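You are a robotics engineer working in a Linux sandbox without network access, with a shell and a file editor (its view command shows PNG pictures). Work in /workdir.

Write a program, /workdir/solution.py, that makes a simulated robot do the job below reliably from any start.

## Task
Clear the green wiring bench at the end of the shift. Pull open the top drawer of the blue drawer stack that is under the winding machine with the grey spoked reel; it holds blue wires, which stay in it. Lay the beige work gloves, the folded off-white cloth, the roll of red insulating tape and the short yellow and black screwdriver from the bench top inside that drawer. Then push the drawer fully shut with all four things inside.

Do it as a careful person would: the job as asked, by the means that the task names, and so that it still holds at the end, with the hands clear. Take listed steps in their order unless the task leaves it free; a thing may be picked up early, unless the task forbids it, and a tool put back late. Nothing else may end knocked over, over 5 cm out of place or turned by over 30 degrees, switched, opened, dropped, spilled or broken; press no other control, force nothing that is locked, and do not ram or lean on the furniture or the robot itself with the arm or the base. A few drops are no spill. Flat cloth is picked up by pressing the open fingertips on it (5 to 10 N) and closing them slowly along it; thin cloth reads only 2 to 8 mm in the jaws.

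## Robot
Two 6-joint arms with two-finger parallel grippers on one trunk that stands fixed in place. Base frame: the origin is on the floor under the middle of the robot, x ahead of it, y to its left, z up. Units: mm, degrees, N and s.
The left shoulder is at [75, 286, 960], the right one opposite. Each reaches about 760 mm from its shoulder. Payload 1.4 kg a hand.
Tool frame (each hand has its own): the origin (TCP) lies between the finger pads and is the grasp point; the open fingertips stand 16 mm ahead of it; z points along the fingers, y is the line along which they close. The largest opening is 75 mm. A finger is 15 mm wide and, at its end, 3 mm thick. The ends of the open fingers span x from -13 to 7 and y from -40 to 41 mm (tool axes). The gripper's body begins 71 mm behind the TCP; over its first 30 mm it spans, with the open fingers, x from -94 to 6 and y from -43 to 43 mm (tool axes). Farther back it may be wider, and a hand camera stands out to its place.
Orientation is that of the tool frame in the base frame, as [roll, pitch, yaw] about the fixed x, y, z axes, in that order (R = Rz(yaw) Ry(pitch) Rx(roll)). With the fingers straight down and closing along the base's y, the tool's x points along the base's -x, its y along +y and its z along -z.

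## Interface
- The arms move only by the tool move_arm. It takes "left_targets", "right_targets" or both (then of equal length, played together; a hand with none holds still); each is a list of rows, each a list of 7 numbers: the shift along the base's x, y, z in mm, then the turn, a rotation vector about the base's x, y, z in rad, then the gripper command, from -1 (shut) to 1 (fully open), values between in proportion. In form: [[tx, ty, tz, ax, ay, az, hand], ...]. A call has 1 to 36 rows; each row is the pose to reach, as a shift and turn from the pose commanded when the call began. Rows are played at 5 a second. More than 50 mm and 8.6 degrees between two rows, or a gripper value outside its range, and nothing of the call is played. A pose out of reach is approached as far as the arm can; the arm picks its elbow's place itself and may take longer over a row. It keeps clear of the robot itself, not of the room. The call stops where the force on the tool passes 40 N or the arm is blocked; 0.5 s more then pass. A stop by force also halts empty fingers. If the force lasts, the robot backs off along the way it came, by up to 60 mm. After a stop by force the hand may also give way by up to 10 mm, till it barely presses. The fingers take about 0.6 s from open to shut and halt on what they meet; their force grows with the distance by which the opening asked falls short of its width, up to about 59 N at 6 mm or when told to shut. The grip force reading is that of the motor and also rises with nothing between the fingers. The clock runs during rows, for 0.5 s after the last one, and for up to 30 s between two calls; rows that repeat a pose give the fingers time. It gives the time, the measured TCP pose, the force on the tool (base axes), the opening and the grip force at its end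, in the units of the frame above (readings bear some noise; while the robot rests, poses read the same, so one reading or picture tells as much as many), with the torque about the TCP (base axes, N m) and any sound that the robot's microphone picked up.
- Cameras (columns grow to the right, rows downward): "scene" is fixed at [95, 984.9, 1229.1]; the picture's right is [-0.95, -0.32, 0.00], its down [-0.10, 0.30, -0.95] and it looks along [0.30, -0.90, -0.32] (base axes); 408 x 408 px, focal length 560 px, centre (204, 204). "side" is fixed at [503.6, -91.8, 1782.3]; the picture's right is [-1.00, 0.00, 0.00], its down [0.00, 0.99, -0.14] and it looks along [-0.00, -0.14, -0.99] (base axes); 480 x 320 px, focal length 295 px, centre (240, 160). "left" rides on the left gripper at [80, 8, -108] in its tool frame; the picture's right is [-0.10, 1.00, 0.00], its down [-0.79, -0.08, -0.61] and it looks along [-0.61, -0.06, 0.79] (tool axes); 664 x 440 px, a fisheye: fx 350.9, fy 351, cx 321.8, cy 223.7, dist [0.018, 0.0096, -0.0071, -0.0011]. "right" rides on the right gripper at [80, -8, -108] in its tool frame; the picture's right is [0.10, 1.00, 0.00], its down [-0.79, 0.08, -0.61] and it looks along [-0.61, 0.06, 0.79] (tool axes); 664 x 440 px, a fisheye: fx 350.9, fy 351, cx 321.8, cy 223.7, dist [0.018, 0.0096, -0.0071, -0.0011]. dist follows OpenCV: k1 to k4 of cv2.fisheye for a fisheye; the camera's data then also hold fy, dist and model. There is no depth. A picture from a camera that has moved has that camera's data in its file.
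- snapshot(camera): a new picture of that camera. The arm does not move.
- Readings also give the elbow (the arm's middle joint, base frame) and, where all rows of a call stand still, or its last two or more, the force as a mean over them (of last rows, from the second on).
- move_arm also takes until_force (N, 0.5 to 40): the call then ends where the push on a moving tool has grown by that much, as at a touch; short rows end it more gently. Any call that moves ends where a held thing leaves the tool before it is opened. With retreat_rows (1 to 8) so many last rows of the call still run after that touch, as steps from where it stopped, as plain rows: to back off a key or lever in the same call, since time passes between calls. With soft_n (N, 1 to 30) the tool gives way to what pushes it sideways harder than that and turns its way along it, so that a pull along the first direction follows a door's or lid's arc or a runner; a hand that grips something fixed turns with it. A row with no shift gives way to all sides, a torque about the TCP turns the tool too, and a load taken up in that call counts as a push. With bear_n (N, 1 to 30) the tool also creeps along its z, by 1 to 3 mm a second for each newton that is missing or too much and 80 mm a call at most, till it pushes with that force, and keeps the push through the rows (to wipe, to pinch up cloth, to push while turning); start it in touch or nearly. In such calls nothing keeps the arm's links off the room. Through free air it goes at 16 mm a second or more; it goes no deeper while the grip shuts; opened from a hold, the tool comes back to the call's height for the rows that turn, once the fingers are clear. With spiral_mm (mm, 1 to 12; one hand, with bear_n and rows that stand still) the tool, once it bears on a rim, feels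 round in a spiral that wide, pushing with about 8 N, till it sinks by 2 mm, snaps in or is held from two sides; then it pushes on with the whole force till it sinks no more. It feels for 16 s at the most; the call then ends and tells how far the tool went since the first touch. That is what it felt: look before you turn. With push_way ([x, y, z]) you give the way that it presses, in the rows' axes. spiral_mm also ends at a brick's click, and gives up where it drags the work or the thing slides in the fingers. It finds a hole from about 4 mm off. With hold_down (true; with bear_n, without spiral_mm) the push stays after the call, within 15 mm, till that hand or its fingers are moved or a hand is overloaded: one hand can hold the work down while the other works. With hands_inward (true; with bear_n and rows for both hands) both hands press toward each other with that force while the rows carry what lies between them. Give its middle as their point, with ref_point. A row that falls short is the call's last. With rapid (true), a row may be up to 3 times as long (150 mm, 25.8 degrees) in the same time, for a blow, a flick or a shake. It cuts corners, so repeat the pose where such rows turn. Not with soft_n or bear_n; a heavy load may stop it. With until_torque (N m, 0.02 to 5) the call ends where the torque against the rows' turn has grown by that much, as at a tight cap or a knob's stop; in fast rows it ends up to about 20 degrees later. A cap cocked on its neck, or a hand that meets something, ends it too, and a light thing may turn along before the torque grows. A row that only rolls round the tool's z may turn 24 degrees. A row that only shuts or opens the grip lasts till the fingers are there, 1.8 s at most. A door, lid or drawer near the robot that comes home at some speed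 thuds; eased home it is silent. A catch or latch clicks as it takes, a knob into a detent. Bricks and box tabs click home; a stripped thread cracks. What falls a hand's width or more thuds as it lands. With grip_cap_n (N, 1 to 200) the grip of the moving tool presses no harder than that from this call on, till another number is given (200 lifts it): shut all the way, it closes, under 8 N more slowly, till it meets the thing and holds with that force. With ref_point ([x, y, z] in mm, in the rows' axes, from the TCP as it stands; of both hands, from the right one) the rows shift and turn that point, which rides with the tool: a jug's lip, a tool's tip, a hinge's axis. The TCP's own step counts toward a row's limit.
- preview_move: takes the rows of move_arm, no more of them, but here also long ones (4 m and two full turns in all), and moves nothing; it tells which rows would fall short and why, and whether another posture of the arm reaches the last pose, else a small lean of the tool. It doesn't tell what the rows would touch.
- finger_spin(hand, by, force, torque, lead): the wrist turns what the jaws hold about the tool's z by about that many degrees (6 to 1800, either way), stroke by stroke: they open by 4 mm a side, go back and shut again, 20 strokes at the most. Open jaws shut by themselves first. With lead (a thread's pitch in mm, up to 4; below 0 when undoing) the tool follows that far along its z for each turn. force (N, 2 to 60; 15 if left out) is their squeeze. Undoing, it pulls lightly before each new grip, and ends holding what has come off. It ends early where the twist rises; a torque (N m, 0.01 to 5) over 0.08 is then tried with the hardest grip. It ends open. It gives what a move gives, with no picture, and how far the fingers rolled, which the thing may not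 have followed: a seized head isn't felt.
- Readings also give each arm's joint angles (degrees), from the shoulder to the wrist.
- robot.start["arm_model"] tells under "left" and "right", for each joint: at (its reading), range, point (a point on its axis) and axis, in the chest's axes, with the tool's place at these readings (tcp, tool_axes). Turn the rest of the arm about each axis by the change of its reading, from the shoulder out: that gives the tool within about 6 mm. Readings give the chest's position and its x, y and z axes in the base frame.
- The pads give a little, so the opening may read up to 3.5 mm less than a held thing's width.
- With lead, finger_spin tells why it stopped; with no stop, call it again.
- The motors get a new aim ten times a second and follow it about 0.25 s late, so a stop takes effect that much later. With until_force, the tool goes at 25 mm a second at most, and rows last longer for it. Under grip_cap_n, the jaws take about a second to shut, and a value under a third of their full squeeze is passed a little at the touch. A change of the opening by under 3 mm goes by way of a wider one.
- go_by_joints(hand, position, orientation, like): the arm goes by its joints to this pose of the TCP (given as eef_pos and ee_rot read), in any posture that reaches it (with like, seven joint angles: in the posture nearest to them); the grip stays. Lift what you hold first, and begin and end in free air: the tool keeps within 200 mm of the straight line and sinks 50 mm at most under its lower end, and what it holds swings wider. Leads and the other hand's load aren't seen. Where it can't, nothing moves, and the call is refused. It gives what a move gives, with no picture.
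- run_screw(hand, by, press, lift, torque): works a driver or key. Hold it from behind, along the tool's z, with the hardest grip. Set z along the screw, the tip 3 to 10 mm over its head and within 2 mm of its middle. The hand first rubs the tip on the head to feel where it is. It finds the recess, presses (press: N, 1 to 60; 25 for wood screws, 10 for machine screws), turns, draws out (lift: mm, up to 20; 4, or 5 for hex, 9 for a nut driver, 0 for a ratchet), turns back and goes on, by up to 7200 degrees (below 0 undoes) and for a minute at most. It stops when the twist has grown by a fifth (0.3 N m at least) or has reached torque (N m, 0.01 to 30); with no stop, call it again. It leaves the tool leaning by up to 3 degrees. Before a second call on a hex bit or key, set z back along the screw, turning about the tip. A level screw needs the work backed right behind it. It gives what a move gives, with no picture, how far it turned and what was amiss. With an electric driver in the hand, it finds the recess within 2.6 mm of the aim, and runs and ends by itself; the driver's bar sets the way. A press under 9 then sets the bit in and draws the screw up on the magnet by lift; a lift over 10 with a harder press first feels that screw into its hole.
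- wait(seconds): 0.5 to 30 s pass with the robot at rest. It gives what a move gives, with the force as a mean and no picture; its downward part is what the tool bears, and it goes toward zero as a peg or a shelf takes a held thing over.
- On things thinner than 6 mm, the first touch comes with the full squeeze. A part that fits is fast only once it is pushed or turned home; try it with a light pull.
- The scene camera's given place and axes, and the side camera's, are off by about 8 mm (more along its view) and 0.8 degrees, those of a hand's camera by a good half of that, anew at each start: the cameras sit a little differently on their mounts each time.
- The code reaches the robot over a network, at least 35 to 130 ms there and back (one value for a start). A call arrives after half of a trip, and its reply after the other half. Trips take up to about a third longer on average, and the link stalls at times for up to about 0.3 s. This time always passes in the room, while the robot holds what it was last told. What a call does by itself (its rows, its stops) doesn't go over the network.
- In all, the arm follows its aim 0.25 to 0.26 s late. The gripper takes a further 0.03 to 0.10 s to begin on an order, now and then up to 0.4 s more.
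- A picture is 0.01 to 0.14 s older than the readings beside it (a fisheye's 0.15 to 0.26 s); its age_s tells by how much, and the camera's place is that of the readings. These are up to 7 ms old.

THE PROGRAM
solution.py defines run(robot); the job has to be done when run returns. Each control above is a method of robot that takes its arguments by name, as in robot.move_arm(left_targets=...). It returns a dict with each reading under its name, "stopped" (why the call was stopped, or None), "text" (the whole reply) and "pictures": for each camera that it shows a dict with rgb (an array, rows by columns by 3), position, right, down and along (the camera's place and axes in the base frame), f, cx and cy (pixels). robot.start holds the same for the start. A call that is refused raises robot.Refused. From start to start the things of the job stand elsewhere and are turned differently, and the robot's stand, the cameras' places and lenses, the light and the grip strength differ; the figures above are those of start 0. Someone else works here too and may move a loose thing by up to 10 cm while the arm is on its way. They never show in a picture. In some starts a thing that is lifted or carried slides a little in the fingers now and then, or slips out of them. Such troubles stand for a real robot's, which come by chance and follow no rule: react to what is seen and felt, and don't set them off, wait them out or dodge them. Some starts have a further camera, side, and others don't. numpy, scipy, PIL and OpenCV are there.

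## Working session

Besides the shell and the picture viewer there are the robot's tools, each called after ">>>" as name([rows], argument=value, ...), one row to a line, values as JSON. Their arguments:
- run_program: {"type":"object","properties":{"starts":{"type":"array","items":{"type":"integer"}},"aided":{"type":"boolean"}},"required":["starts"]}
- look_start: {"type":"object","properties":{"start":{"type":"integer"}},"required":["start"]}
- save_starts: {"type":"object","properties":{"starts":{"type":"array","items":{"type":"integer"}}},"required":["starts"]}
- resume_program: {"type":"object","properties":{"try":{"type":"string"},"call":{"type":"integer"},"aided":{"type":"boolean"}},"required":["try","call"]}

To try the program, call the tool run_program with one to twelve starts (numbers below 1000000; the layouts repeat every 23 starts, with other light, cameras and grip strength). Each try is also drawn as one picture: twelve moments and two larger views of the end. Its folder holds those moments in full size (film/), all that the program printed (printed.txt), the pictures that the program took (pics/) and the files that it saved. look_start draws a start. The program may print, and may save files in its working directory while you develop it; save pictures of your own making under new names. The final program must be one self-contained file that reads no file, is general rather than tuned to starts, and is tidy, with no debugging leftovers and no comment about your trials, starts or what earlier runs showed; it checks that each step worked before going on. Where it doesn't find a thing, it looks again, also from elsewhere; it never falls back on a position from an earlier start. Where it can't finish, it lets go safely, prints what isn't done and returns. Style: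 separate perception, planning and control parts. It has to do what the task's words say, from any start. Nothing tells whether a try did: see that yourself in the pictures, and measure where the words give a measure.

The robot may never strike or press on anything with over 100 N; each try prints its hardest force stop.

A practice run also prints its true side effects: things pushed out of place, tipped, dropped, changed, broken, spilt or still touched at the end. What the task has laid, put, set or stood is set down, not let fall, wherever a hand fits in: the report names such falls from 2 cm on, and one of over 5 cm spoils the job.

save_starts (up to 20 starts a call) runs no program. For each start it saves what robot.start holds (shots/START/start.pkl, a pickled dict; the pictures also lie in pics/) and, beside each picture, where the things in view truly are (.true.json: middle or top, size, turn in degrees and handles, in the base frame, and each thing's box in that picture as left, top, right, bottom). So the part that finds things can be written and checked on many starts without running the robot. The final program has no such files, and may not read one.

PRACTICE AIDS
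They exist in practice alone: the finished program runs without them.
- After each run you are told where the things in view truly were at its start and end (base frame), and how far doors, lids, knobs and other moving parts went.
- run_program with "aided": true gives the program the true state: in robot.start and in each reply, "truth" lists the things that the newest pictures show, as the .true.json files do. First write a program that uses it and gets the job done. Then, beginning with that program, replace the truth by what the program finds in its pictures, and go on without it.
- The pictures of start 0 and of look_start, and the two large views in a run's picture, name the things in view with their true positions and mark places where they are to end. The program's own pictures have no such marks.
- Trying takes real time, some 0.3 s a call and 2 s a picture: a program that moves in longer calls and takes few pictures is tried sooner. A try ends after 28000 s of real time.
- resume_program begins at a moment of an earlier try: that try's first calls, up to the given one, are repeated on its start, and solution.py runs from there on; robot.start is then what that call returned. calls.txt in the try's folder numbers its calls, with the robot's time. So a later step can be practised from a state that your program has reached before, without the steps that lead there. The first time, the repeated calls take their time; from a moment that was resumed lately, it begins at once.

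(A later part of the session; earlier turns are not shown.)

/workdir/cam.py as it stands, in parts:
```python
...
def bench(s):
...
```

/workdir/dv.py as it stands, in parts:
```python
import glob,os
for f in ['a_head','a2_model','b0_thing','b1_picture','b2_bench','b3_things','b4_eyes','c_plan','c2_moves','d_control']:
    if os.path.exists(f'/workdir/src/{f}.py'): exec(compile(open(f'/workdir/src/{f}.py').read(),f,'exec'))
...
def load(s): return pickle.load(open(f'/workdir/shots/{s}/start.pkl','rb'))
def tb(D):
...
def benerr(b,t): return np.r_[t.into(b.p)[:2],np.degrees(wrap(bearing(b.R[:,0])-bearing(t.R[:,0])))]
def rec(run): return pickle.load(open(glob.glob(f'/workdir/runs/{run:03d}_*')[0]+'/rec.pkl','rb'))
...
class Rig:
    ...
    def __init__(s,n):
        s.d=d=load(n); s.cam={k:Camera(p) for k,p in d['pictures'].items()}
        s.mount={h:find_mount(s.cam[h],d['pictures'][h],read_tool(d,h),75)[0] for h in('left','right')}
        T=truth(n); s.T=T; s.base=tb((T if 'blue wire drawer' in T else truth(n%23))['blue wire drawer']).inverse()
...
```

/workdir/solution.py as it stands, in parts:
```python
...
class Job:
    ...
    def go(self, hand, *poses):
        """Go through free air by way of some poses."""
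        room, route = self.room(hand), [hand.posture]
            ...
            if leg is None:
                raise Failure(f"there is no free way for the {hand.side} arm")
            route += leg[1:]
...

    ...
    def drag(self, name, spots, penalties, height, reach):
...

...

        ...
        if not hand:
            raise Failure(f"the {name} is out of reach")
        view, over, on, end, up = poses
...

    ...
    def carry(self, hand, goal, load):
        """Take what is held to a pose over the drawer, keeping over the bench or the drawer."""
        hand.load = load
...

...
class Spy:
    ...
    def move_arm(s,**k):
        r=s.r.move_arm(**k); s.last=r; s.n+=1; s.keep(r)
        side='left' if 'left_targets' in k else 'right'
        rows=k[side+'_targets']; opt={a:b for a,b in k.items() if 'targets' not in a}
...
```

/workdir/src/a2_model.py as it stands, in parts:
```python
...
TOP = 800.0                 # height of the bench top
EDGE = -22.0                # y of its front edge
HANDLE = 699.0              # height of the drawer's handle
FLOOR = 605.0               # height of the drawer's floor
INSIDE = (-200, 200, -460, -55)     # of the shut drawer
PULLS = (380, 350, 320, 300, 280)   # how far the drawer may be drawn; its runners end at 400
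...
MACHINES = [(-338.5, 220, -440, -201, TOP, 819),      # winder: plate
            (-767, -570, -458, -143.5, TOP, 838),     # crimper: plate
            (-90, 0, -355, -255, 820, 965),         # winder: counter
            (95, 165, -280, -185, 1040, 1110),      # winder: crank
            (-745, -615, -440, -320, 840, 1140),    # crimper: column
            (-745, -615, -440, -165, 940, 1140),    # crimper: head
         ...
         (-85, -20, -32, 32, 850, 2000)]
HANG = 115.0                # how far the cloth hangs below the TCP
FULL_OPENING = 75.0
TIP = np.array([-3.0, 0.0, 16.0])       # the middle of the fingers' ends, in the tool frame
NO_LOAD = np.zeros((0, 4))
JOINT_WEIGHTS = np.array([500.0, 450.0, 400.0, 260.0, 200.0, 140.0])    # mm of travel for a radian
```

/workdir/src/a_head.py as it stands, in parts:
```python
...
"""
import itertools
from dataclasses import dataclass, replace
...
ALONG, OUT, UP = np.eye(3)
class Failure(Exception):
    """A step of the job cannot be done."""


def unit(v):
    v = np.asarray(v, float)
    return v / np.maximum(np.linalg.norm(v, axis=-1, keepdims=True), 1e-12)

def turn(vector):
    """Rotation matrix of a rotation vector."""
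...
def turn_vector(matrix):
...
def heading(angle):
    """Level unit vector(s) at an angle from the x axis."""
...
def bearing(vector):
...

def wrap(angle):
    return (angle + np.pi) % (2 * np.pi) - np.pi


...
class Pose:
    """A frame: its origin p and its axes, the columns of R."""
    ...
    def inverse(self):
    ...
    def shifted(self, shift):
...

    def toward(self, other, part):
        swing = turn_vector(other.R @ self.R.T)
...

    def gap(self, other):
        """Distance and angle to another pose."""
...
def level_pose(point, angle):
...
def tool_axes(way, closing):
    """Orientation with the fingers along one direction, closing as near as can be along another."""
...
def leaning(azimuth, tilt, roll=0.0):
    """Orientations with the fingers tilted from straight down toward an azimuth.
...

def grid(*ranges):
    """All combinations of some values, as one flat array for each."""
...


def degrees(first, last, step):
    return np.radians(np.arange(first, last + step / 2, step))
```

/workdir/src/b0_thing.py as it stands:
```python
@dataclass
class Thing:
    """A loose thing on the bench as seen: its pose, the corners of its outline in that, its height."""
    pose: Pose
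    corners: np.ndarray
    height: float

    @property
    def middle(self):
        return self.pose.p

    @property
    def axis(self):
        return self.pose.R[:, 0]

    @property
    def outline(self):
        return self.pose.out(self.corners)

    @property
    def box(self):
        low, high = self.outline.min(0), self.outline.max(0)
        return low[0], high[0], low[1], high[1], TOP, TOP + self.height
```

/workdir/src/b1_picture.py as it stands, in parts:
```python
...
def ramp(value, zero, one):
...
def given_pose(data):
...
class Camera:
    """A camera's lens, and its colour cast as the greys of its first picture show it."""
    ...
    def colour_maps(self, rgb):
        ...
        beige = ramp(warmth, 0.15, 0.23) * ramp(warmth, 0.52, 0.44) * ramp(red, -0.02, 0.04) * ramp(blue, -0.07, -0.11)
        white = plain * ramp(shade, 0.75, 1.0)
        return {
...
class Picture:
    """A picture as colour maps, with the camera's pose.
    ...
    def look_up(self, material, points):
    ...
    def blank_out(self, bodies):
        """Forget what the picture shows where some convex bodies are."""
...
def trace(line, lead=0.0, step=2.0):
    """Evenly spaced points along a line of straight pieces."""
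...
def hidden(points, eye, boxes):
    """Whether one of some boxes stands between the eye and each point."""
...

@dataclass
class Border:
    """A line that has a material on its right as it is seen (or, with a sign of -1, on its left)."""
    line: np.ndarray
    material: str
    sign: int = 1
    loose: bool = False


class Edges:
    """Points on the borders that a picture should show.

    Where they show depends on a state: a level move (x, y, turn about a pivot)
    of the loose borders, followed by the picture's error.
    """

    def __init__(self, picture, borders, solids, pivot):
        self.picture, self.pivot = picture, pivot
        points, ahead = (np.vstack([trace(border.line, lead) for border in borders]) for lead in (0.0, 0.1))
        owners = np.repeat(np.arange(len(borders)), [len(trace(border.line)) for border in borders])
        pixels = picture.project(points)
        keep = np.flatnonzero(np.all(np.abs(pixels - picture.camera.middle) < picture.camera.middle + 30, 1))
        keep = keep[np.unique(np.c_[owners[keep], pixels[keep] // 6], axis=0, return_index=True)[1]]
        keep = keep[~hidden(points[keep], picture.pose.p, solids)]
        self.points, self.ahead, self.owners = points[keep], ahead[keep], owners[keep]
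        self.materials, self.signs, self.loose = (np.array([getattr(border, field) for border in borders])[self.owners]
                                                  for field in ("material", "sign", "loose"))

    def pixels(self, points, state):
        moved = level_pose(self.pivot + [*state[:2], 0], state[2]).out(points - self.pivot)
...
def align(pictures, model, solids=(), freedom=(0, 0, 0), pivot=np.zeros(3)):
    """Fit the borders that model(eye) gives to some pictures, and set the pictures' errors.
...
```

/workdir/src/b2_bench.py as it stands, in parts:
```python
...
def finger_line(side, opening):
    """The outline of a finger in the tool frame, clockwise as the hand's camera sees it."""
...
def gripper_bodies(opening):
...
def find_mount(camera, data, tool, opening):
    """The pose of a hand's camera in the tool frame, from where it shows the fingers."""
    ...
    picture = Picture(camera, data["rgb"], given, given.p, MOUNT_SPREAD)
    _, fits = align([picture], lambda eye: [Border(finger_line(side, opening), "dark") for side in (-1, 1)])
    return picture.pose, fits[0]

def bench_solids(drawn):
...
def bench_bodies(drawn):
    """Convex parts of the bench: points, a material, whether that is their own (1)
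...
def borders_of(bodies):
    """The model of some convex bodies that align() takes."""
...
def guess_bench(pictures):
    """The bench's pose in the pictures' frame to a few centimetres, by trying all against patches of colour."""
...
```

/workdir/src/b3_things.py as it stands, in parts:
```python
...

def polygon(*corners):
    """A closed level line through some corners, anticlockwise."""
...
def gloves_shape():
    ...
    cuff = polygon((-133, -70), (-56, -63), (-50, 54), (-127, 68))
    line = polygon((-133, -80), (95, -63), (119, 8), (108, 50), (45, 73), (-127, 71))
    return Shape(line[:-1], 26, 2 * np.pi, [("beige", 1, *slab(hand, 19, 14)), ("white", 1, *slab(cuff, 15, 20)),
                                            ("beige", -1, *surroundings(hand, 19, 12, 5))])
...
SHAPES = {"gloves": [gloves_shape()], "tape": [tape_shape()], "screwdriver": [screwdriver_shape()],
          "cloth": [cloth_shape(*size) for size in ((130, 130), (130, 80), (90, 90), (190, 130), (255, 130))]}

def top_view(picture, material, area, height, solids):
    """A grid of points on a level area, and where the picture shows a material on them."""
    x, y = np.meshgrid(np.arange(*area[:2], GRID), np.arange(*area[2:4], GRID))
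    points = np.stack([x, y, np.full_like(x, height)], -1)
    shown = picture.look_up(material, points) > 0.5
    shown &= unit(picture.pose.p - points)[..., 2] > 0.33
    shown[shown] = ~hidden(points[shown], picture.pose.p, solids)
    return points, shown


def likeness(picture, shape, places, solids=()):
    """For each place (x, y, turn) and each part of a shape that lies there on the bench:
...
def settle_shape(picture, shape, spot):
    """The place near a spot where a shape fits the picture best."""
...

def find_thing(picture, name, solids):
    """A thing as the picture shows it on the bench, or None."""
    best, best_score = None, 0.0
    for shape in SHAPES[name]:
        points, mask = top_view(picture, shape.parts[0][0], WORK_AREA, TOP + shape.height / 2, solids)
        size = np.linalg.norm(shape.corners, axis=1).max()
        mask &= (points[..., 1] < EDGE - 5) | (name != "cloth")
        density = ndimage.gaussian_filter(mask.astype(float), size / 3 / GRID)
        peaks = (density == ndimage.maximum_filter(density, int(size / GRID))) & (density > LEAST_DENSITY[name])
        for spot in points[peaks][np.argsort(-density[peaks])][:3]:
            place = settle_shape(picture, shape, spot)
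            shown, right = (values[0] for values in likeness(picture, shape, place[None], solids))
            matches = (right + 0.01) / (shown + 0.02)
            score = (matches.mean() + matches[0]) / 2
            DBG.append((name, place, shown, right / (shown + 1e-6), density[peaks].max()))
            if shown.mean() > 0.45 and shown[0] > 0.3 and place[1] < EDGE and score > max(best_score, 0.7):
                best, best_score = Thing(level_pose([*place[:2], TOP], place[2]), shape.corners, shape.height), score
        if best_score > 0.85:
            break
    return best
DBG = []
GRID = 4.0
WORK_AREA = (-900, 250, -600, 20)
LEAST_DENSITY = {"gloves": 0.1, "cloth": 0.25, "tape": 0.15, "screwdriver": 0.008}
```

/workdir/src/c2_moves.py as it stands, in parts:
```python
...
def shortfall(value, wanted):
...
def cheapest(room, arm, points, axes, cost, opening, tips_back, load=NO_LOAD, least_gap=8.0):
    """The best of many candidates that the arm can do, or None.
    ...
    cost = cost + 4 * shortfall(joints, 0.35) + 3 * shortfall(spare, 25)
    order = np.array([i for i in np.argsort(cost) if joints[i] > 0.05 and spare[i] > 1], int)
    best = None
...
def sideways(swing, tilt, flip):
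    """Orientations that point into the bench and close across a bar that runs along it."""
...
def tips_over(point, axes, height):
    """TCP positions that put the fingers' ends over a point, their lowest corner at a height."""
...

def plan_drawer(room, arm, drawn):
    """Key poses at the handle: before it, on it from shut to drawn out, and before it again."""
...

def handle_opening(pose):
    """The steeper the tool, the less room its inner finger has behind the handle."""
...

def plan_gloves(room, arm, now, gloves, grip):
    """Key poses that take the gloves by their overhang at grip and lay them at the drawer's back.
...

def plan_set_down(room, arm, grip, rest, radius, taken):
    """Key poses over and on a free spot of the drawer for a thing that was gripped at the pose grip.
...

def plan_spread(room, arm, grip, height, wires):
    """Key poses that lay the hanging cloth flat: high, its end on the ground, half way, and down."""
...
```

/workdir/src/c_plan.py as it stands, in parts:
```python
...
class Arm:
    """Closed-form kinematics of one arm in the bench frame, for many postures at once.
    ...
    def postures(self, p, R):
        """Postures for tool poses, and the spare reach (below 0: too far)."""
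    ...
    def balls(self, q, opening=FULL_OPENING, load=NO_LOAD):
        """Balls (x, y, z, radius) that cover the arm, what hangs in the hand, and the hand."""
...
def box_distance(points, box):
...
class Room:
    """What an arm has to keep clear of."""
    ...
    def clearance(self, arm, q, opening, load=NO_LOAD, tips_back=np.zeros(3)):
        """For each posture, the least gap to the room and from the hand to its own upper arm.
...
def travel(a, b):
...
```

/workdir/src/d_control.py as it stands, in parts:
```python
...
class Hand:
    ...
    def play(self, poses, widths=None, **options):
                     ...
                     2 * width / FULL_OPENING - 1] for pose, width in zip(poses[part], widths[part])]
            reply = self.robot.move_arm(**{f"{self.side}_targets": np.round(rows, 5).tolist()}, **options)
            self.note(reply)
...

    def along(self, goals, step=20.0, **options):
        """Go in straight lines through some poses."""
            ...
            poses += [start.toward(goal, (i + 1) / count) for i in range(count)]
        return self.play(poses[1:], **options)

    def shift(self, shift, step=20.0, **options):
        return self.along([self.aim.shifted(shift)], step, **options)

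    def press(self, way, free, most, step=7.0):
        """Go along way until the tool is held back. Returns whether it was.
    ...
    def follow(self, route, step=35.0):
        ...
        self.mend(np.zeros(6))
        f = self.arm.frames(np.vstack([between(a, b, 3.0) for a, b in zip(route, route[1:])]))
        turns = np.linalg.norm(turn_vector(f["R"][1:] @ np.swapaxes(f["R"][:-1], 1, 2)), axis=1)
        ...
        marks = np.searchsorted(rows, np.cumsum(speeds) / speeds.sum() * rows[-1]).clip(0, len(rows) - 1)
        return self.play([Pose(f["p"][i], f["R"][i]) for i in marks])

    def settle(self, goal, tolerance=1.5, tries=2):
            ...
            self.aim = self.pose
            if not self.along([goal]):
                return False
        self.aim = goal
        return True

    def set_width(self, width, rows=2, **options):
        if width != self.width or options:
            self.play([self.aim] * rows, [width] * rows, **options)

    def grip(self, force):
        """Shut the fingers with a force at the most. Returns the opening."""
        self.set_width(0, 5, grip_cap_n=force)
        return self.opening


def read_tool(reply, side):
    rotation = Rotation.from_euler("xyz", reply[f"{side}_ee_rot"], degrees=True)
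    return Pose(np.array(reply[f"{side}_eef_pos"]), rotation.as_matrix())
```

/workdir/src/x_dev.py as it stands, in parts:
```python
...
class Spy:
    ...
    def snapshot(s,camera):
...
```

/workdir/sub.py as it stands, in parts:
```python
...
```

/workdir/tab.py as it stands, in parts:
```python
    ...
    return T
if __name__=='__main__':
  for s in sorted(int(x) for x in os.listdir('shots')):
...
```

```bash
cd /workdir; cp -r src src_old3; cat > src/b4_eyes.py <<'EOF'
# =============================================================================
# Perception: the cameras
# =============================================================================

class Eyes:
    """The robot's cameras, and where those of the hands sit on their grippers."""

    def __init__(self, robot):
        self.robot = robot
        start, shots = robot.start, robot.start["pictures"]
        self.cameras = {name: Camera(shot) for name, shot in shots.items()}
        self.mounts = {side: find_mount(self.cameras[side], shots[side], read_tool(start, side),
                                        start[f"{side}_opening"]) for side in SIDES}

    def shoot(self, name):
        return self.robot.snapshot(camera=name)["pictures"][name]

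    def fixed_picture(self, name, shot, base):
        given = base @ given_pose(shot)
        return Picture(self.cameras[name], shot["rgb"], given, given.p, FIXED_SPREAD)

    def hand_picture(self, side, shot, tool, opening, doubt=1.0):
        """The picture of a hand that is taken to be at the pose tool."""
        picture = Picture(self.cameras[side], shot["rgb"], self.mounts[side], tool.p, doubt * np.array(HAND_SPREAD))
        picture.blank_out(gripper_bodies(opening))
        picture.given = tool @ picture.given
        return picture

    def find_base(self, shots, readings):
        """The robot's base frame in the bench frame, or None if the bench does not show well."""
        def pictures(base):
            return [self.hand_picture(name, shot, base @ read_tool(readings, name), readings[f"{name}_opening"])
                    if name in SIDES else self.fixed_picture(name, shot, base) for name, shot in shots.items()]

        model = borders_of([(*body[:3], True) for body in bench_bodies(0)])
        base = guess_bench(pictures(level_pose(np.zeros(3), 0))).inverse()
        for freedom in ((25, 25, 0.05), (15, 15, 0.03)):
            move, fits = align(pictures(base), model, bench_solids(0), freedom)
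            base = level_pose([*move[:2], 0], move[2]).inverse() @ base
        self.fits = fits
        return base if fits.sum() > 150 else None


EOF
python - <<'EOF'
from sub import *
sub('b2_bench','''    _, fits = align([picture], lambda eye: [Border(finger_line(side, opening), "dark") for side in (-1, 1)])
    return picture.pose, fits[0]''','''    align([picture], lambda eye: [Border(finger_line(side, opening), "dark") for side in (-1, 1)])
    return picture.pose''')
sub('a2_model','FULL_OPENING = 75.0','SIDES = ("left", "right")\nCAMERA = np.array([80.0, 0.0, -108.0])  # about where a hand\'s camera is, in the tool frame\nFULL_OPENING = 75.0')
s=open('dv.py').read().replace("read_tool(d,h),75)[0]","read_tool(d,h),75)"); open('dv.py','w').write(s)
EOF
cat > t18.py <<'EOF'
from dv import *
import sys,types
for s in eval(sys.argv[1]):
    d=load(s); t0=time.time(); e=Eyes(types.SimpleNamespace(start=d)); T=truth(s); tbn=tb((T if 'blue wire drawer' in T else truth(s%23))['blue wire drawer'])
    out=f'{s:2d}'
    for drop in ((),('side',)):
        if drop and 'side' not in d['pictures']: continue
        b=e.find_base({k:v for k,v in d['pictures'].items() if k not in drop},d)
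        out+=f"  {len(d['pictures'])-len(drop)} {benerr(b.inverse(),tbn) if b else None} {e.fits[1]}"
    print(out,'%.1fs'%(time.time()-t0),flush=True)
EOF
(python t18.py "range(0,40,2)" > /tmp/a.txt & python t18.py "range(1,40,2)" > /tmp/b.txt; wait); sort -n /tmp/a.txt /tmp/b.txt
python - <<'EOF'
from dv import *
R=rec(11); d=load(0)
for r in R[:40:3]:
    if r['cam'] in SIDES:
        m=read_tool(d,r['cam']).inverse()@given_pose(d['pictures'][r['cam']]); t=given_pose(r['pic'])@m.inverse(); g=t.gap(read_tool(r['read'],r['cam'])); print(r['n'],'%.1f %.2f'%(g[0],np.degrees(g[1])),end=' | ')
print(R[0]['pic'].keys())
EOF
```

```text
 0  4 [-2.1 -0.1 -0.1] 1693  3 [-1.3  0.3 -0.1] 1413 10.4s
 1  4 [-4.5  1.9 -0.1] 1408  3 [-5.7  2.  -0.2] 1140 10.2s
 2  4 [-4.3  1.  -0.1] 1449  3 [-3.7  2.7 -0. ] 1116 7.2s
 3  4 [-0.9  0.9  0.3] 1365  3 [-0.1  1.2  0.4] 1129 8.0s
 4  4 [-4.7  1.1  0.4] 1574  3 [-4.9  1.5  0.4] 1296 8.1s
 5  4 [-2.4 -0.4  0.2] 1347  3 [-3.1 -0.6  0.2] 1084 9.0s
 6  4 [6.6 4.6 0.1] 1618  3 [7.1 5.  0.2] 1351 10.1s
 7  4 [-3.2 -2.  -0.2] 1524  3 [-3.9 -1.6 -0.2] 1237 9.6s
 8  4 [-3.8  3.1 -0.1] 1316  3 [-2.   3.1  0.2] 1131 8.8s
 9  4 [ 3.3  1.3 -0.1] 1727  3 [ 4.2  2.7 -0.1] 1473 9.8s
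10  4 [-10.8  -3.1   0. ] 1409  3 [-13.6  -2.9  -0.1] 1192 8.1s
11  4 [-1.1  2.6 -0.3] 1695  3 [ 0.4  3.5 -0.2] 1383 9.1s
12  4 [ 5.8  1.3 -0.2] 1333  3 [ 5.1  0.7 -0.3] 1138 9.7s
13  4 [-5.4 -1.7 -0.4] 1468  3 [-7.4 -1.  -0.4] 1222 11.2s
14  4 [-0.4 -0.6 -0.2] 1407  3 [-0.6  0.  -0.2] 1171 9.1s
15  4 [ 3.1  2.4 -0.4] 1303  3 [ 1.   3.2 -0.5] 1005 7.9s
16  4 [-7.3 -3.7 -0.4] 1359  3 [-7.1 -2.7 -0.3] 1099 10.2s
17  4 [-3.1 -0.8 -0.2] 1412  3 [-3.3 -0.9 -0.2] 1199 10.3s
18  4 [1.2 0.9 0.2] 1590  3 [ 2.9 -0.5  0.1] 1322 8.8s
19  4 [-0.9  0.5 -0.3] 1488  3 [-1.   1.2 -0.3] 1253 7.9s
20  4 [-3.  -1.4 -0. ] 1316  3 [-4.2  0.  -0. ] 1118 9.1s
21  4 [-1.4  1.9 -0.2] 1330  3 [-0.6  2.  -0.2] 1111 9.6s
22  4 [ 1.2  1.2 -0.1] 1401  3 [ 2.1  2.9 -0.1] 1165 10.4s
23  4 [-1.2 -3.7 -0.3] 1536  3 [ 0.1 -3.6 -0.3] 1319 10.1s
24  4 [-5.2  3.4 -0.1] 1538  3 [-6.1  4.4 -0.1] 1261 9.0s
25  4 [-3.1 -2.7 -0.3] 1657  3 [-3.  -2.2 -0.2] 1397 8.7s
26  4 [-1.3 -1.1  0.1] 1399  3 [-2.8 -0.3 -0.1] 1136 10.9s
27  4 [-6.1  0.1 -0.1] 1305  3 [-5.4 -0.2 -0.1] 1099 8.9s
28  4 [-3.4  1.1  0.2] 1297  3 [-3.3  0.1  0.2] 1085 9.0s
29  4 [2.3 3.5 0.1] 1458  3 [2.2 2.6 0.1] 1232 7.9s
30  4 [-0.6 -0.8 -0.1] 1347  3 [-1.   0.  -0.1] 1093 8.6s
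31  4 [-3.  -0.2 -0.1] 1480  3 [-3.3  1.4 -0. ] 1205 9.8s
32  4 [-1.6  1.3 -0.2] 1515  3 [-1.4  3.1  0.2] 1297 7.7s
33  4 [-7.1 -3.4  0.1] 1325  3 [-7.2 -3.1  0.1] 1173 7.5s
34  4 [2.5 1.6 0. ] 1689  3 [2.6 3.1 0. ] 1386 8.6s
35  4 [-2.4  0.4 -0.3] 1542  3 [-3.   0.3 -0.3] 1337 7.8s
36  4 [-4.8 -0.3 -0.1] 1489  3 [-5.4 -0.6 -0.2] 1279 8.0s
37  4 [-3.2  0.3 -0.3] 1354  3 [-3.3 -1.1 -0.3] 1141 7.7s
38  4 [ 3.5  2.  -0. ] 1464  3 [ 4.2  2.9 -0. ] 1209 6.5s
39  4 [-3.4  0.3 -0.1] 1420  3 [-4.9  0.2 -0.2] 1110 6.6s
4 0.8 0.10 | 28 1.1 0.11 | 44 0.3 0.17 | 58 0.2 0.16 | 66 0.4 0.16 | 77 0.9 0.20 | 86 0.5 0.12 | 103 0.8 0.13 | 112 0.5 0.08 | 133 0.8 0.14 | dict_keys(['position', 'right', 'down', 'along', 'f', 'cx', 'cy', 'fy', 'dist', 'model', 'age_s', 'rgb'])
```

```bash
cd /workdir; python - <<'EOF'
from sub import *
sub('b4_eyes','''        self.fits = fits
        return base if fits.sum() > 150 else None''','''        return base if fits.sum() > 500 else None''')
sub('a_head','''    """A step of the job cannot be done."""
''','''    """A step of the job cannot be done."""


class Setback(Exception):
    """A step of the job did not work, and may be tried again."""
''')
sub('a_head','''def wrap(angle):
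    return (angle + np.pi) % (2 * np.pi) - np.pi''','''def wrap(angle, period=2 * np.pi):
    return (angle + period / 2) % period - period / 2''')
sub('a_head','''    def toward(self''','''    def backed(self, distance):
        return self.shifted(-distance * self.R[:, 2])

    def toward(self''')
sub('a_head','''def grid(*ranges):''','''def box_round(points, margin=0.0):
    return tuple(np.ravel([np.min(points, 0) - margin, np.max(points, 0) + margin], order="F"))


def box_middle(box):
    return np.reshape(box, (3, 2)).mean(1)


def grid(*ranges):''')
sub('a_head','''def degrees(first''','''def level_grid(area, height, step):
    """Points on a level area (x, x, y, y), in rows."""
    x, y = np.meshgrid(np.arange(area[0], area[1] + 1e-6, step), np.arange(area[2], area[3] + 1e-6, step))
    return np.stack([x, y, np.full_like(x, height)], -1)


def degrees(first''')
cut('b3_things','def top_view','def likeness','''def top_view(picture, material, area, height, solids):
    """A grid of points on a level area, and where the picture shows a material on them."""
    points = level_grid(area, height, GRID)
    shown = picture.look_up(material, points) > 0.5
    shown &= unit(picture.pose.p - points)[..., 2] > 0.3
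    shown[shown] = ~hidden(points[shown], picture.pose.p, solids)
    return points, shown


''')
cut('b3_things','def find_thing',None,'''def find_thing(picture, name, solids):
    """A thing as the picture shows it on the bench, or None."""
    best, best_score = None, 0.7
    for rank, shape in enumerate(SHAPES[name]):
        points, mask = top_view(picture, shape.parts[0][0], WORK_AREA, TOP + shape.height / 2, solids)
        size = np.linalg.norm(shape.corners, axis=1).max()
        density = ndimage.gaussian_filter(mask.astype(float), size / 3 / GRID)
        peaks = (density == ndimage.maximum_filter(density, int(size / GRID))) & (density > LEAST_DENSITY[name])
        for spot in points[peaks][np.argsort(-density[peaks])][:3]:
            place = settle_shape(picture, shape, spot)
            shown, right = (values[0] for values in likeness(picture, shape, place[None], solids))
            matches = (right + 0.01) / (shown + 0.02)
            score = (matches.mean() + matches.min()) / 2 - 0.08 * (rank > 0)
            DBG.append((name, place, shown, right / (shown + 1e-6), density[peaks].max()))
            if shown.mean() > 0.45 and shown[0] > 0.3 and place[1] < EDGE and score > best_score:
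                best, best_score = Thing(level_pose([*place[:2], TOP], place[2]), shape), score
        if best_score > 0.82:
            break
    return best


def still_there(picture, thing, solids):
    """Whether a picture from any side agrees that a thing has not been moved along the bench."""
    offsets = np.arange(-110, 111, 10)
    places = np.r_[thing.middle[:2], bearing(thing.axis)] + np.outer(offsets, ALONG)
    shown, right = likeness(picture, thing.shape, places, solids)
    scores = np.sum(right - 0.5 * shown, 1)
    DBG.append(scores)
    return scores[np.abs(offsets) <= 20].max() > scores.max() - 0.05


def open_floor(drawn, margin=0.0):
    """The part of the drawer's floor that is not under the bench, as a tall box."""
    return INSIDE[0] + margin, INSIDE[1] - margin, EDGE + margin, INSIDE[3] + drawn - margin, 0, 2 * TOP


def find_in_drawer(picture, name, drawn):
    """A box round what has the colour of a thing in the drawer, or None if there is too little of it."""
    material, least_area = TELLTALES[name]
    area = np.add(open_floor(drawn, 12)[:4], (0, 0, -50, 0))
    points, mask = top_view(picture, material, area, FLOOR + 12, bench_solids(drawn))
    DBG.append((name, mask.sum() * GRID ** 2))
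    if mask.sum() * GRID ** 2 < least_area:
        return None
    return box_round(np.percentile(points[mask], (3, 97), axis=0), 8)


DBG = []
''')
sub('b3_things','''@dataclass
class Shape:''','''GRID = 4.0                              # mm between the points of a view from above
WORK_AREA = (-760, 250, -560, EDGE)
LEAST_DENSITY = {"gloves": 0.1, "cloth": 0.25, "tape": 0.15, "screwdriver": 0.008}
TELLTALES = {"gloves": ("beige", 3000), "cloth": ("cream", 2500), "tape": ("red", 500),     # colour, square mm
             "screwdriver": ("yellow", 90), "wires": ("blue", 1000)}


@dataclass
class Shape:''')
sub('b3_things','''def polygon(*corners):''','''@dataclass
class Thing:
    """A loose thing on the bench, as it was seen."""
    pose: Pose
    shape: Shape

    @property
    def middle(self):
        return self.pose.p

    @property
    def axis(self):
        return self.pose.R[:, 0]

    @property
    def outline(self):
        return self.pose.out(self.shape.corners)

    @property
    def box(self):
        return *box_round(self.outline)[:4], TOP, TOP + self.shape.height

    def follow(self, earlier, pose):
        """A pose that was meant for an earlier sight of the thing, moved along with it."""
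        spin = wrap(bearing(self.axis) - bearing(earlier.axis), min(self.shape.symmetry, np.pi) or 1e-9)
        return level_pose(self.middle, spin) @ pose.shifted(-earlier.middle)


def polygon(*corners):''')
sub('b3_things','''    line = polygon((-133, -80), (95, -63), (119, 8), (108, 50), (45, 73), (-127, 71))
''','''    line = np.vstack([cuff[:1], hand[1:-1], cuff[3:]])
''')
sub('b1_picture','white = plain * ramp(shade, 0.75, 1.0)','white = plain * ramp(shade, 0.6, 0.85)')
sub('a2_model','HANG = 115.0 ','''BENCH_AREAS = [(-130, 170, -195, -25), (-620, -360, -195, -25), (-400, -120, -195, -25),     # its free parts
               (-565, -345, -420, -195), (60, 250, -195, -25), (-760, -560, -140, -25)]
THINGS = ("gloves", "cloth", "tape", "screwdriver")
GRIPS = {"handle": (5, 20), "gloves": (12, 42), "cloth": (1.2, 25),     # openings that tell a good grip
         "tape": (52, 68), "screwdriver": (24, 42)}
HANG = 115.0 ''')
EOF
rm src/b0_thing.py
cat > mk.sh <<'EOF'
cat src/a_head.py src/a2_model.py src/b1_picture.py src/b2_bench.py src/b3_things.py src/b4_eyes.py src/c_plan.py src/c2_moves.py src/d_control.py src/e_job.py $1 > solution.py
EOF
python - <<'EOF'
from sub import *
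sub('c2_moves','spare[i] > 1]','spare[i] > 6]')
cut('c2_moves','def plan_drawer','def handle_opening','''def plan_drawer(room, arm, goal):
    """Key poses at the handle: before it, on it from where it is until it is out by goal, and before it again."""
    x, swing, tilt, more, flip = grid((-35, 0, 35), degrees(-45, 45, 15), degrees(10, 59, 7),
                                      degrees(0, 50, 10), (-1, 1))
    stations = room.drawn + np.array([0, 0, 0.25, 0.5, 0.75, 1, 1]) * (goal - room.drawn)
    axes = [sideways(swing, tilt + more * y / max(*stations, PULLS[-1]), flip) for y in stations]
    points = [x[:, None] * ALONG + y * OUT + HANDLE * UP for y in stations]
    for end in (0, -1):
        points[end] = points[end] - np.interp(stations[end], (0, 200), (55, 40)) * axes[end][..., 2]
    cost = 1.5 * swing ** 2 + (x / 70) ** 2 + 3 * (tilt - 0.4) ** 2 + more ** 2
    return cheapest(replace(room, drawn=stations), arm, points, axes, cost, 20, 0 * UP)


''')
cut('c2_moves','def plan_gloves',None,'''def overhang(gloves):
    """The point near the middle of the gloves where they stand out farthest toward the bench's edge."""
    points = trace(np.vstack([gloves.outline, gloves.outline[:1]]))
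    points = points[np.abs(points[:, 0] - gloves.middle[0]) < 17]
    return points[np.argmax(points[:, 1])]


def plan_gloves(room, arm, gloves, wires):
    """Key poses that take the gloves by their overhang and lay them at the drawer's back.

    They are: before the gloves, on them, lifted, carried along, carried out,
    hanging on the floor, laid down, drawn back from under them, and clear.
    """
    swing, tilt, flip, carry, steep, place = grid(degrees(-30, 30, 10), degrees(2, 11, 3), (-1, 1),
                                                  degrees(5, 45, 10), degrees(42, 58, 8), (25, 40))
    askew = wrap(bearing(gloves.axis), np.pi)
    level = sideways(swing, tilt, flip)
    carried, hanging = (sideways(swing - askew, slope, flip) for slope in (carry, steep))
    on = np.array([overhang(gloves)[0], EDGE + 18, TOP + 13])
    x = (place + (on - gloves.middle) @ heading(askew))[:, None] * ALONG
    high = -10 * OUT + (TOP + 175) * UP
    y = np.clip(wires[2] - 105, 18, 50)
    down = x + [0, y + 30, 653]
    points = [on - 45 * level[..., 2], on, on[0] * ALONG + high, x + high, x + [0, 85, 930], x + [0, y, 750],
              down, down + 20 * OUT - 10 * hanging[..., 2], down + 20 * OUT - 60 * hanging[..., 2] + 110 * UP]
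    axes = [level, level, sideways(swing, (tilt + carry) / 2, flip), carried] + [hanging] * 5
    cost = 3 * swing ** 2 + 20 * (tilt - 0.09) ** 2 + carry ** 2 + 2 * (steep - 0.73) + (40 - place) / 50
    return cheapest(room, arm, points, axes, cost, 62, 14 * OUT)


def from_above(on, axes, back):
    """TCP positions on the way to some: where the camera has them in view, just over them, and on them."""
    return [on + HOVER * UP - back[:, None] * axes[..., 2], on + HOVER * UP, on]


def plan_grasp(room, arm, thing):
    """Key poses that lead round a small thing from above; the fingers close across it, if it is long."""
    azimuths = bearing(thing.axis) + np.array([0, np.pi]) if thing.shape.symmetry else degrees(0, 350, 10)
    azimuth, tilt, back = grid(azimuths, degrees(-35, 35, 5), (70, 120))
    axes = leaning(azimuth, tilt)
    on = tips_over(thing.middle + 7 * axes[..., 2], axes, TOP)
    cost = 3 * tilt ** 2 - back / 100 + 1.2
    return cheapest(room, arm, from_above(on, axes, back), [axes] * 3, cost, FULL_OPENING, 13 * UP)


def plan_pinch(room, arm, cloth):
    """Key poses that lead on to an edge of the cloth from above, with the outer finger a little lower."""
    side, along, tilt, flip, back = grid(range(4), (-25, -12, 0, 12, 25), degrees(-30, 30, 7.5), (-1, 1), (70, 120))
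    first, second = cloth.outline[side.astype(int)], cloth.outline[side.astype(int) - 1]
    edge = unit(second - first)
    outward = np.cross(UP, edge)
    way = edge * np.sin(tilt)[:, None] - UP * np.cos(tilt)[:, None] - 0.09 * outward
    axes = tool_axes(way, flip[:, None] * outward)
    on = tips_over((first + second) / 2 + along[:, None] * edge - 11 * outward, axes, TOP + 3)
    cost = 4 * tilt ** 2 + (along / 35) ** 2 + 1.5 * (1 - outward[:, 1]) - back / 100 + 1.2
    return cheapest(room, arm, from_above(on, axes, back), [axes] * 3, cost, FULL_OPENING, 10 * UP)


def plan_drag(room, arm, thing, spots, penalties, shifts):
    """Key poses that set the shut fingers on one of some spots and slide a thing by one of some shifts."""
    sweeps = thing.outline + 5 * UP + np.linspace(0, 1, 7)[:, None, None, None] * shifts[:, None]
    gaps = np.min([box_distance(sweeps, box) for box in MACHINES + room.things], 0).min(-1)
    shifts = shifts[np.all(gaps >= np.minimum(gaps[0] - 1, 4), 0)]
    if not len(shifts):
        return None
    shifts = shifts[np.argsort(np.linalg.norm(shifts, axis=1))[:6]]
    spot, shift, aside, tilt, roll = grid(range(len(spots)), range(len(shifts)), degrees(-20, 20, 10),
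                                          degrees(15, 60, 5), np.radians([-105, -90, -75, 0, 75, 90, 105]))
    spots, penalties, shifts = spots[spot.astype(int)], penalties[spot.astype(int)], shifts[shift.astype(int)]
    axes = leaning(bearing(spots - arm.foot) + aside, tilt, roll)
    on = tips_over(spots, axes, spots[:, 2])
    cost = 3 * tilt ** 2 + penalties + np.linalg.norm(shifts, axis=1) / 60
    points = from_above(on, axes, np.full(len(on), 100)) + [on + shifts, on + shifts + 60 * UP]
    return cheapest(room, arm, points, [axes] * 5, cost, 0, 10 * UP, least_gap=4)


def plan_fetch(room, arm, name, thing):
    """A drag that brings a thing that is too far for a grasp toward the arm."""
    offsets, penalties, height, reach = FETCHES[name]
    spots = thing.middle + np.outer(offsets, unit((arm.foot - thing.middle) * [1, 1, 0])) + height * UP
    shifts = level_grid((-240, 240, -40, 240), 0, 20).reshape(-1, 3)
    near = arm.distance(thing.middle + shifts) < min(reach, arm.distance(thing.middle) - 30)
    shifts = shifts[near & (thing.box[3] + shifts[:, 1] < EDGE - 10)]
    return plan_drag(room, arm, thing, spots, np.array(penalties), shifts)


def plan_nudge(room, arm, gloves):
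    """A drag that makes the gloves stand out over the bench's edge, from behind them or from on top."""
    spots = gloves.middle + np.array([(0, -80, 2), (0, 0, 24)])
    shifts = np.outer((0, -30, 30), ALONG) + (EDGE + 19 - overhang(gloves)[1]) * OUT
    return plan_drag(room, arm, gloves, spots[1:], np.zeros(1), shifts)


def crowding(spots, radius, boxes):
    """How much a disc at each spot would lie on some boxes."""
    gaps = [box_distance(spots, (*box[:4], 0, 2 * TOP)) for box in boxes]
    return np.clip(1 - np.array(gaps) / radius, 0, 1.5).sum(0)


def plan_set_down(room, arm, grip, outline, taken):
    """Key poses over and on a free spot of the drawer for a thing that was gripped at the pose grip.

    outline is the thing's, from the TCP.
    """
    x, y, spin = grid(np.arange(-150, 151, 15), np.arange(30, room.drawn - 100, 15), degrees(0, 345, 15))
    on = np.stack([x, y, np.full_like(x, grip.p[2] - TOP + FLOOR)], -1)
    spins = turn(spin[:, None] * UP)
    outlines = on[:, None] + outline @ np.swapaxes(spins, 1, 2)
    margin = -box_distance(outlines, open_floor(room.drawn)).max(1)
    cost = 4 * crowding(outlines, 15, taken).mean(1) + 20 * shortfall(margin, 25) + arm.distance(on) / 500
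    over = on + (TOP + 55 - FLOOR) * UP
    return cheapest(room, arm, [over, on], [spins @ grip.R] * 2, cost, FULL_OPENING, 10 * UP)


def plan_spread(room, arm, grip, best_place, taken):
    """Key poses that lay the hanging cloth flat: high, its end on the ground, half way, and down."""
    x, y, angle, flip, lean, tilt = grid(np.arange(-110, 111, 20), np.arange(50, room.drawn - 130, 25),
                                         degrees(0, 330, 30), (-1, 1), degrees(0, 45, 15), degrees(-30, 30, 15))
    middle, forward = np.stack([x, y, np.full_like(x, FLOOR + 26)], -1), heading(angle)
    way = -UP - forward * np.tan(lean)[:, None] + np.cross(UP, forward) * np.tan(tilt)[:, None]
    axes = tool_axes(way, flip[:, None] * forward)
    end = middle - forward * HANG / 2
    points = [middle + (HANG + 139) * UP, end + HANG * UP,
              end + 0.6 * HANG * (forward + UP), end + 0.9 * HANG * forward + 25 * UP]
    cost = np.linalg.norm((middle - best_place)[:, :2], axis=1) / 40 + crowding(middle, 70, taken)
    cost += (lean - 0.26) ** 2 + 5 * (axes[:, 2, 0] - grip.R[2, 0]) ** 2 + 0.5 * np.sin(2 * angle) ** 2
    return cheapest(room, arm, points, [axes] * 4, cost, 40, 10 * UP)


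def plan_passage(room, arm, start, goal, point, opening, load):
    """A pose at a point that lies well on the way between two postures."""
    azimuth, tilt, roll = grid(degrees(0, 330, 30), degrees(0, 45, 15), degrees(0, 345, 15))
    axes = leaning(azimuth, tilt, roll)
    q = arm.postures(point, axes)[0]
    return cheapest(room, arm, [point], [axes], (travel(start, q) + travel(q, goal)) / 60, opening, 0 * UP, load)


def clear_of_fingers(rays):
    """Whether some directions from a hand's camera, in tool axes, show in its picture past the open fingers."""
    pitch, aside = np.arctan2(-rays[..., 0], rays[..., 2]), np.abs(rays[..., 1])
    return (pitch > 0.08) & (aside < 0.68) & ((pitch < 0.52) | (aside < 0.18) & (pitch < 0.95))


def plan_view(room, arm, area, height, near, used=()):
    """A pose close to the posture near from which the hand's camera sees a level area, away from used places."""
    targets = np.stack(grid(np.linspace(*area[:2], 6), np.linspace(*area[2:4], 5), [height + 5]), -1)
    azimuth, tilt, distance, roll = grid(degrees(0, 330, 30), degrees(5, 53, 16), (260, 330, 400, 480),
                                         degrees(0, 345, 15))
    sights = leaning(azimuth, tilt, roll)
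    eyes = targets.mean(0) - distance[:, None] * sights[..., 2]
    axes = sights @ turn(0.32 * OUT)
    points = eyes - axes @ CAMERA
    seen = clear_of_fingers(unit(targets - eyes[:, None]) @ axes)
    seen &= ~hidden(targets + 0 * eyes[:, None], eyes[:, None], bench_solids(room.drawn))
    cost = 10 * (1 - seen.mean(1)) + 2 * tilt ** 2 + distance / 400 + travel(near, arm.postures(points, axes)[0]) / 500
    cost += sum(10 * shortfall(np.linalg.norm(points - place, axis=1), 200) for place in used)
    return cheapest(room, arm, [points], [axes], cost, FULL_OPENING, 0 * UP, least_gap=25)


''')
sub('c2_moves','''    spots = gloves.middle + np.array([(0, -80, 2), (0, 0, 24)])
''','')
sub('c2_moves','''return plan_drag(room, arm, gloves, spots[1:], np.zeros(1), shifts)''','''return plan_drag(room, arm, gloves, gloves.middle + 24 * UP[None], np.zeros(1), shifts)''')
sub('c2_moves',", from behind them or from on top.",".")
sub('c2_moves','''@dataclass
class Plan:''','''HOVER = 35.0        # how far over a thing the last look at it is taken
# How to drag each thing: how far from its middle the fingers may press, the penalty for that,
# the height they press at, and the distance from the arm within which it can be grasped.
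FETCHES = {"tape": ((0, 8, 16, 24), (0, 1, 3, 5), 12, 590), "screwdriver": ((0, 6), (0, 2), 31, 590),
           "cloth": ((25, 35, 45, 53), (0, 0.3, 1, 2), 6, 620)}


@dataclass
class Plan:''')

cut('d_control','    def __init__','    def along','''    def __init__(self, robot, side, base, readings):
        self.robot, self.side, self.base = robot, side, base
        self.arm = Arm(robot.start, side, base)
        self.width = FULL_OPENING
        self.held, self.load = None, NO_LOAD
        self.error, self.doubt = np.zeros(6), 1.0
        self.note(readings)
        self.aim = self.pose

    def note(self, readings):
        self.read = self.base @ read_tool(readings, self.side)
        self.opening = readings[f"{self.side}_opening"]

    @property
    def pose(self):
        return Pose(self.read.p + self.error[3:], turn(self.error[:3]) @ self.read.R)

    @property
    def posture(self):
        return self.arm.posture(self.read)

    def mend(self, error, doubt):
        """Take the pose to be off by a further turn and shift."""
        self.error, self.doubt = self.error + error, doubt
        self.aim = self.pose

    def play(self, poses, widths=None, **options):
        """Run through poses, a row each."""
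        widths = [self.width] * len(poses) if widths is None else widths
        for first in range(0, len(poses), self.MAX_ROWS):
            part, before = slice(first, first + self.MAX_ROWS), self.posture
            rows = [[*(pose.p - self.aim.p) @ self.base.R, *turn_vector(pose.R @ self.aim.R.T) @ self.base.R,
                     2 * width / FULL_OPENING - 1] for pose, width in zip(poses[part], widths[part])]
            reply = self.robot.move_arm(**{f"{self.side}_targets": np.round(rows, 5).tolist()}, **options)
            self.note(reply)
            self.aim, self.width = poses[part][-1], widths[part][-1]
            self.doubt = min(self.doubt + travel(before, self.posture) / 500, 1.0)
            if reply["stopped"] or any("out of reach" in key for key in reply):
                self.aim = self.pose
            if self.held and self.opening < self.least_opening:
                name, self.held, self.load = self.held, None, NO_LOAD
                raise Setback(f"the {name} slipped from the fingers")
            if reply["stopped"]:
                raise Setback(f"the {self.side} arm was stopped: {reply['stopped']}")

''')
sub('d_control','return self.play(poses[1:], **options)','self.play(poses[1:], **options)')
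sub('d_control','return self.along([self.aim.shifted','self.along([self.aim.shifted')
cut('d_control','    def press','        f = self.arm.frames','''    def press(self, way, free, most, give=5.5, step=7.0):
        """Go along way until the tool is held back by give. Returns by how much it is, or 0.

        Friction swamps light forces, so a touch is told from how far the tool trails
        its aim: the first stretch is free of touch and shows how far it does in free air.
        """
        self.shift(free * way, 8.0 if free < 60 else 14.0)
        trails = [(self.aim.p - self.pose.p) @ way]
        for _ in range(int(np.ceil((most - free) / step))):
            self.shift(step * way, 7.1 if step > 5 else 2.1)
            trails.append((self.aim.p - self.pose.p) @ way)
            held_back = trails[-1] - min(trails[-2 - int(give / step + 1):])
            self.trails = trails
            if held_back > give:
                return held_back
        return 0.0

    def follow(self, route, step=35.0):
        """Go along a route of postures, easing in and out."""
        self.mend(-self.error, 1.0)
''')
sub('d_control','return self.play([Pose(f["p"]','self.play([Pose(f["p"]')
cut('d_control','            if not self.along([goal])','def read_tool','''            self.along([goal])
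        self.aim = goal

    def set_width(self, width, rows=2):
        if width != self.width:
            self.play([self.aim] * rows, [width] * rows)

    def grip(self, name, force, rows=5):
        """Shut the fingers on a thing with a force at the most, and check that they hold it."""
        widths = np.linspace(self.width, 0, rows) if rows > 5 else np.zeros(rows)
        self.play([self.aim] * rows, list(widths), grip_cap_n=force)
        self.least_opening, most = GRIPS[name]
        if not self.least_opening < self.opening < most:
            raise Setback(f"the fingers did not get the {name}")
        self.held, self.least_opening = name, 0.6 * self.least_opening

    def let_go(self, width):
        self.held, self.load = None, NO_LOAD
        self.set_width(min(width, FULL_OPENING), 3)


''')
EOF
cat > src/e_job.py <<'EOF'
class Worker:
    """Both arms and the cameras, with what is known of the bench: how to go about and to look."""

    def __init__(self, robot):
        self.robot, self.eyes = robot, Eyes(robot)
        self.drawn = 0.0        # how far the drawer is out
        self.things = {}        # on the bench, as last seen
        self.laid = {}          # boxes round what lies in the drawer
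        self.base, readings = self.find_base()
        self.hands = [Hand(robot, side, self.base, readings) for side in SIDES]
        self.working = self.hands[0]

    def find_base(self):
        """Where the robot stands. If that does not show, the hands are raised and turned for other views."""
        readings, shots = self.robot.start, self.robot.start["pictures"]
        for _ in range(3):
            base = self.eyes.find_base(shots, readings)
            if base:
                return base, readings
            rows = [[0, 0, 10 * i, 0, 0, 0.1 * i, 1] for i in range(1, 5)]
            readings = self.robot.move_arm(left_targets=rows, right_targets=rows)
            shots = {name: self.eyes.shoot(name) for name in shots}
        raise Failure("the bench and its drawers were not found")

    def other(self, hand):
        return self.hands[hand is self.hands[0]]

    def room(self, hand, without=None, alone=False):
        """The obstacles for a hand; alone, with the other one at rest."""
        other = self.other(hand)
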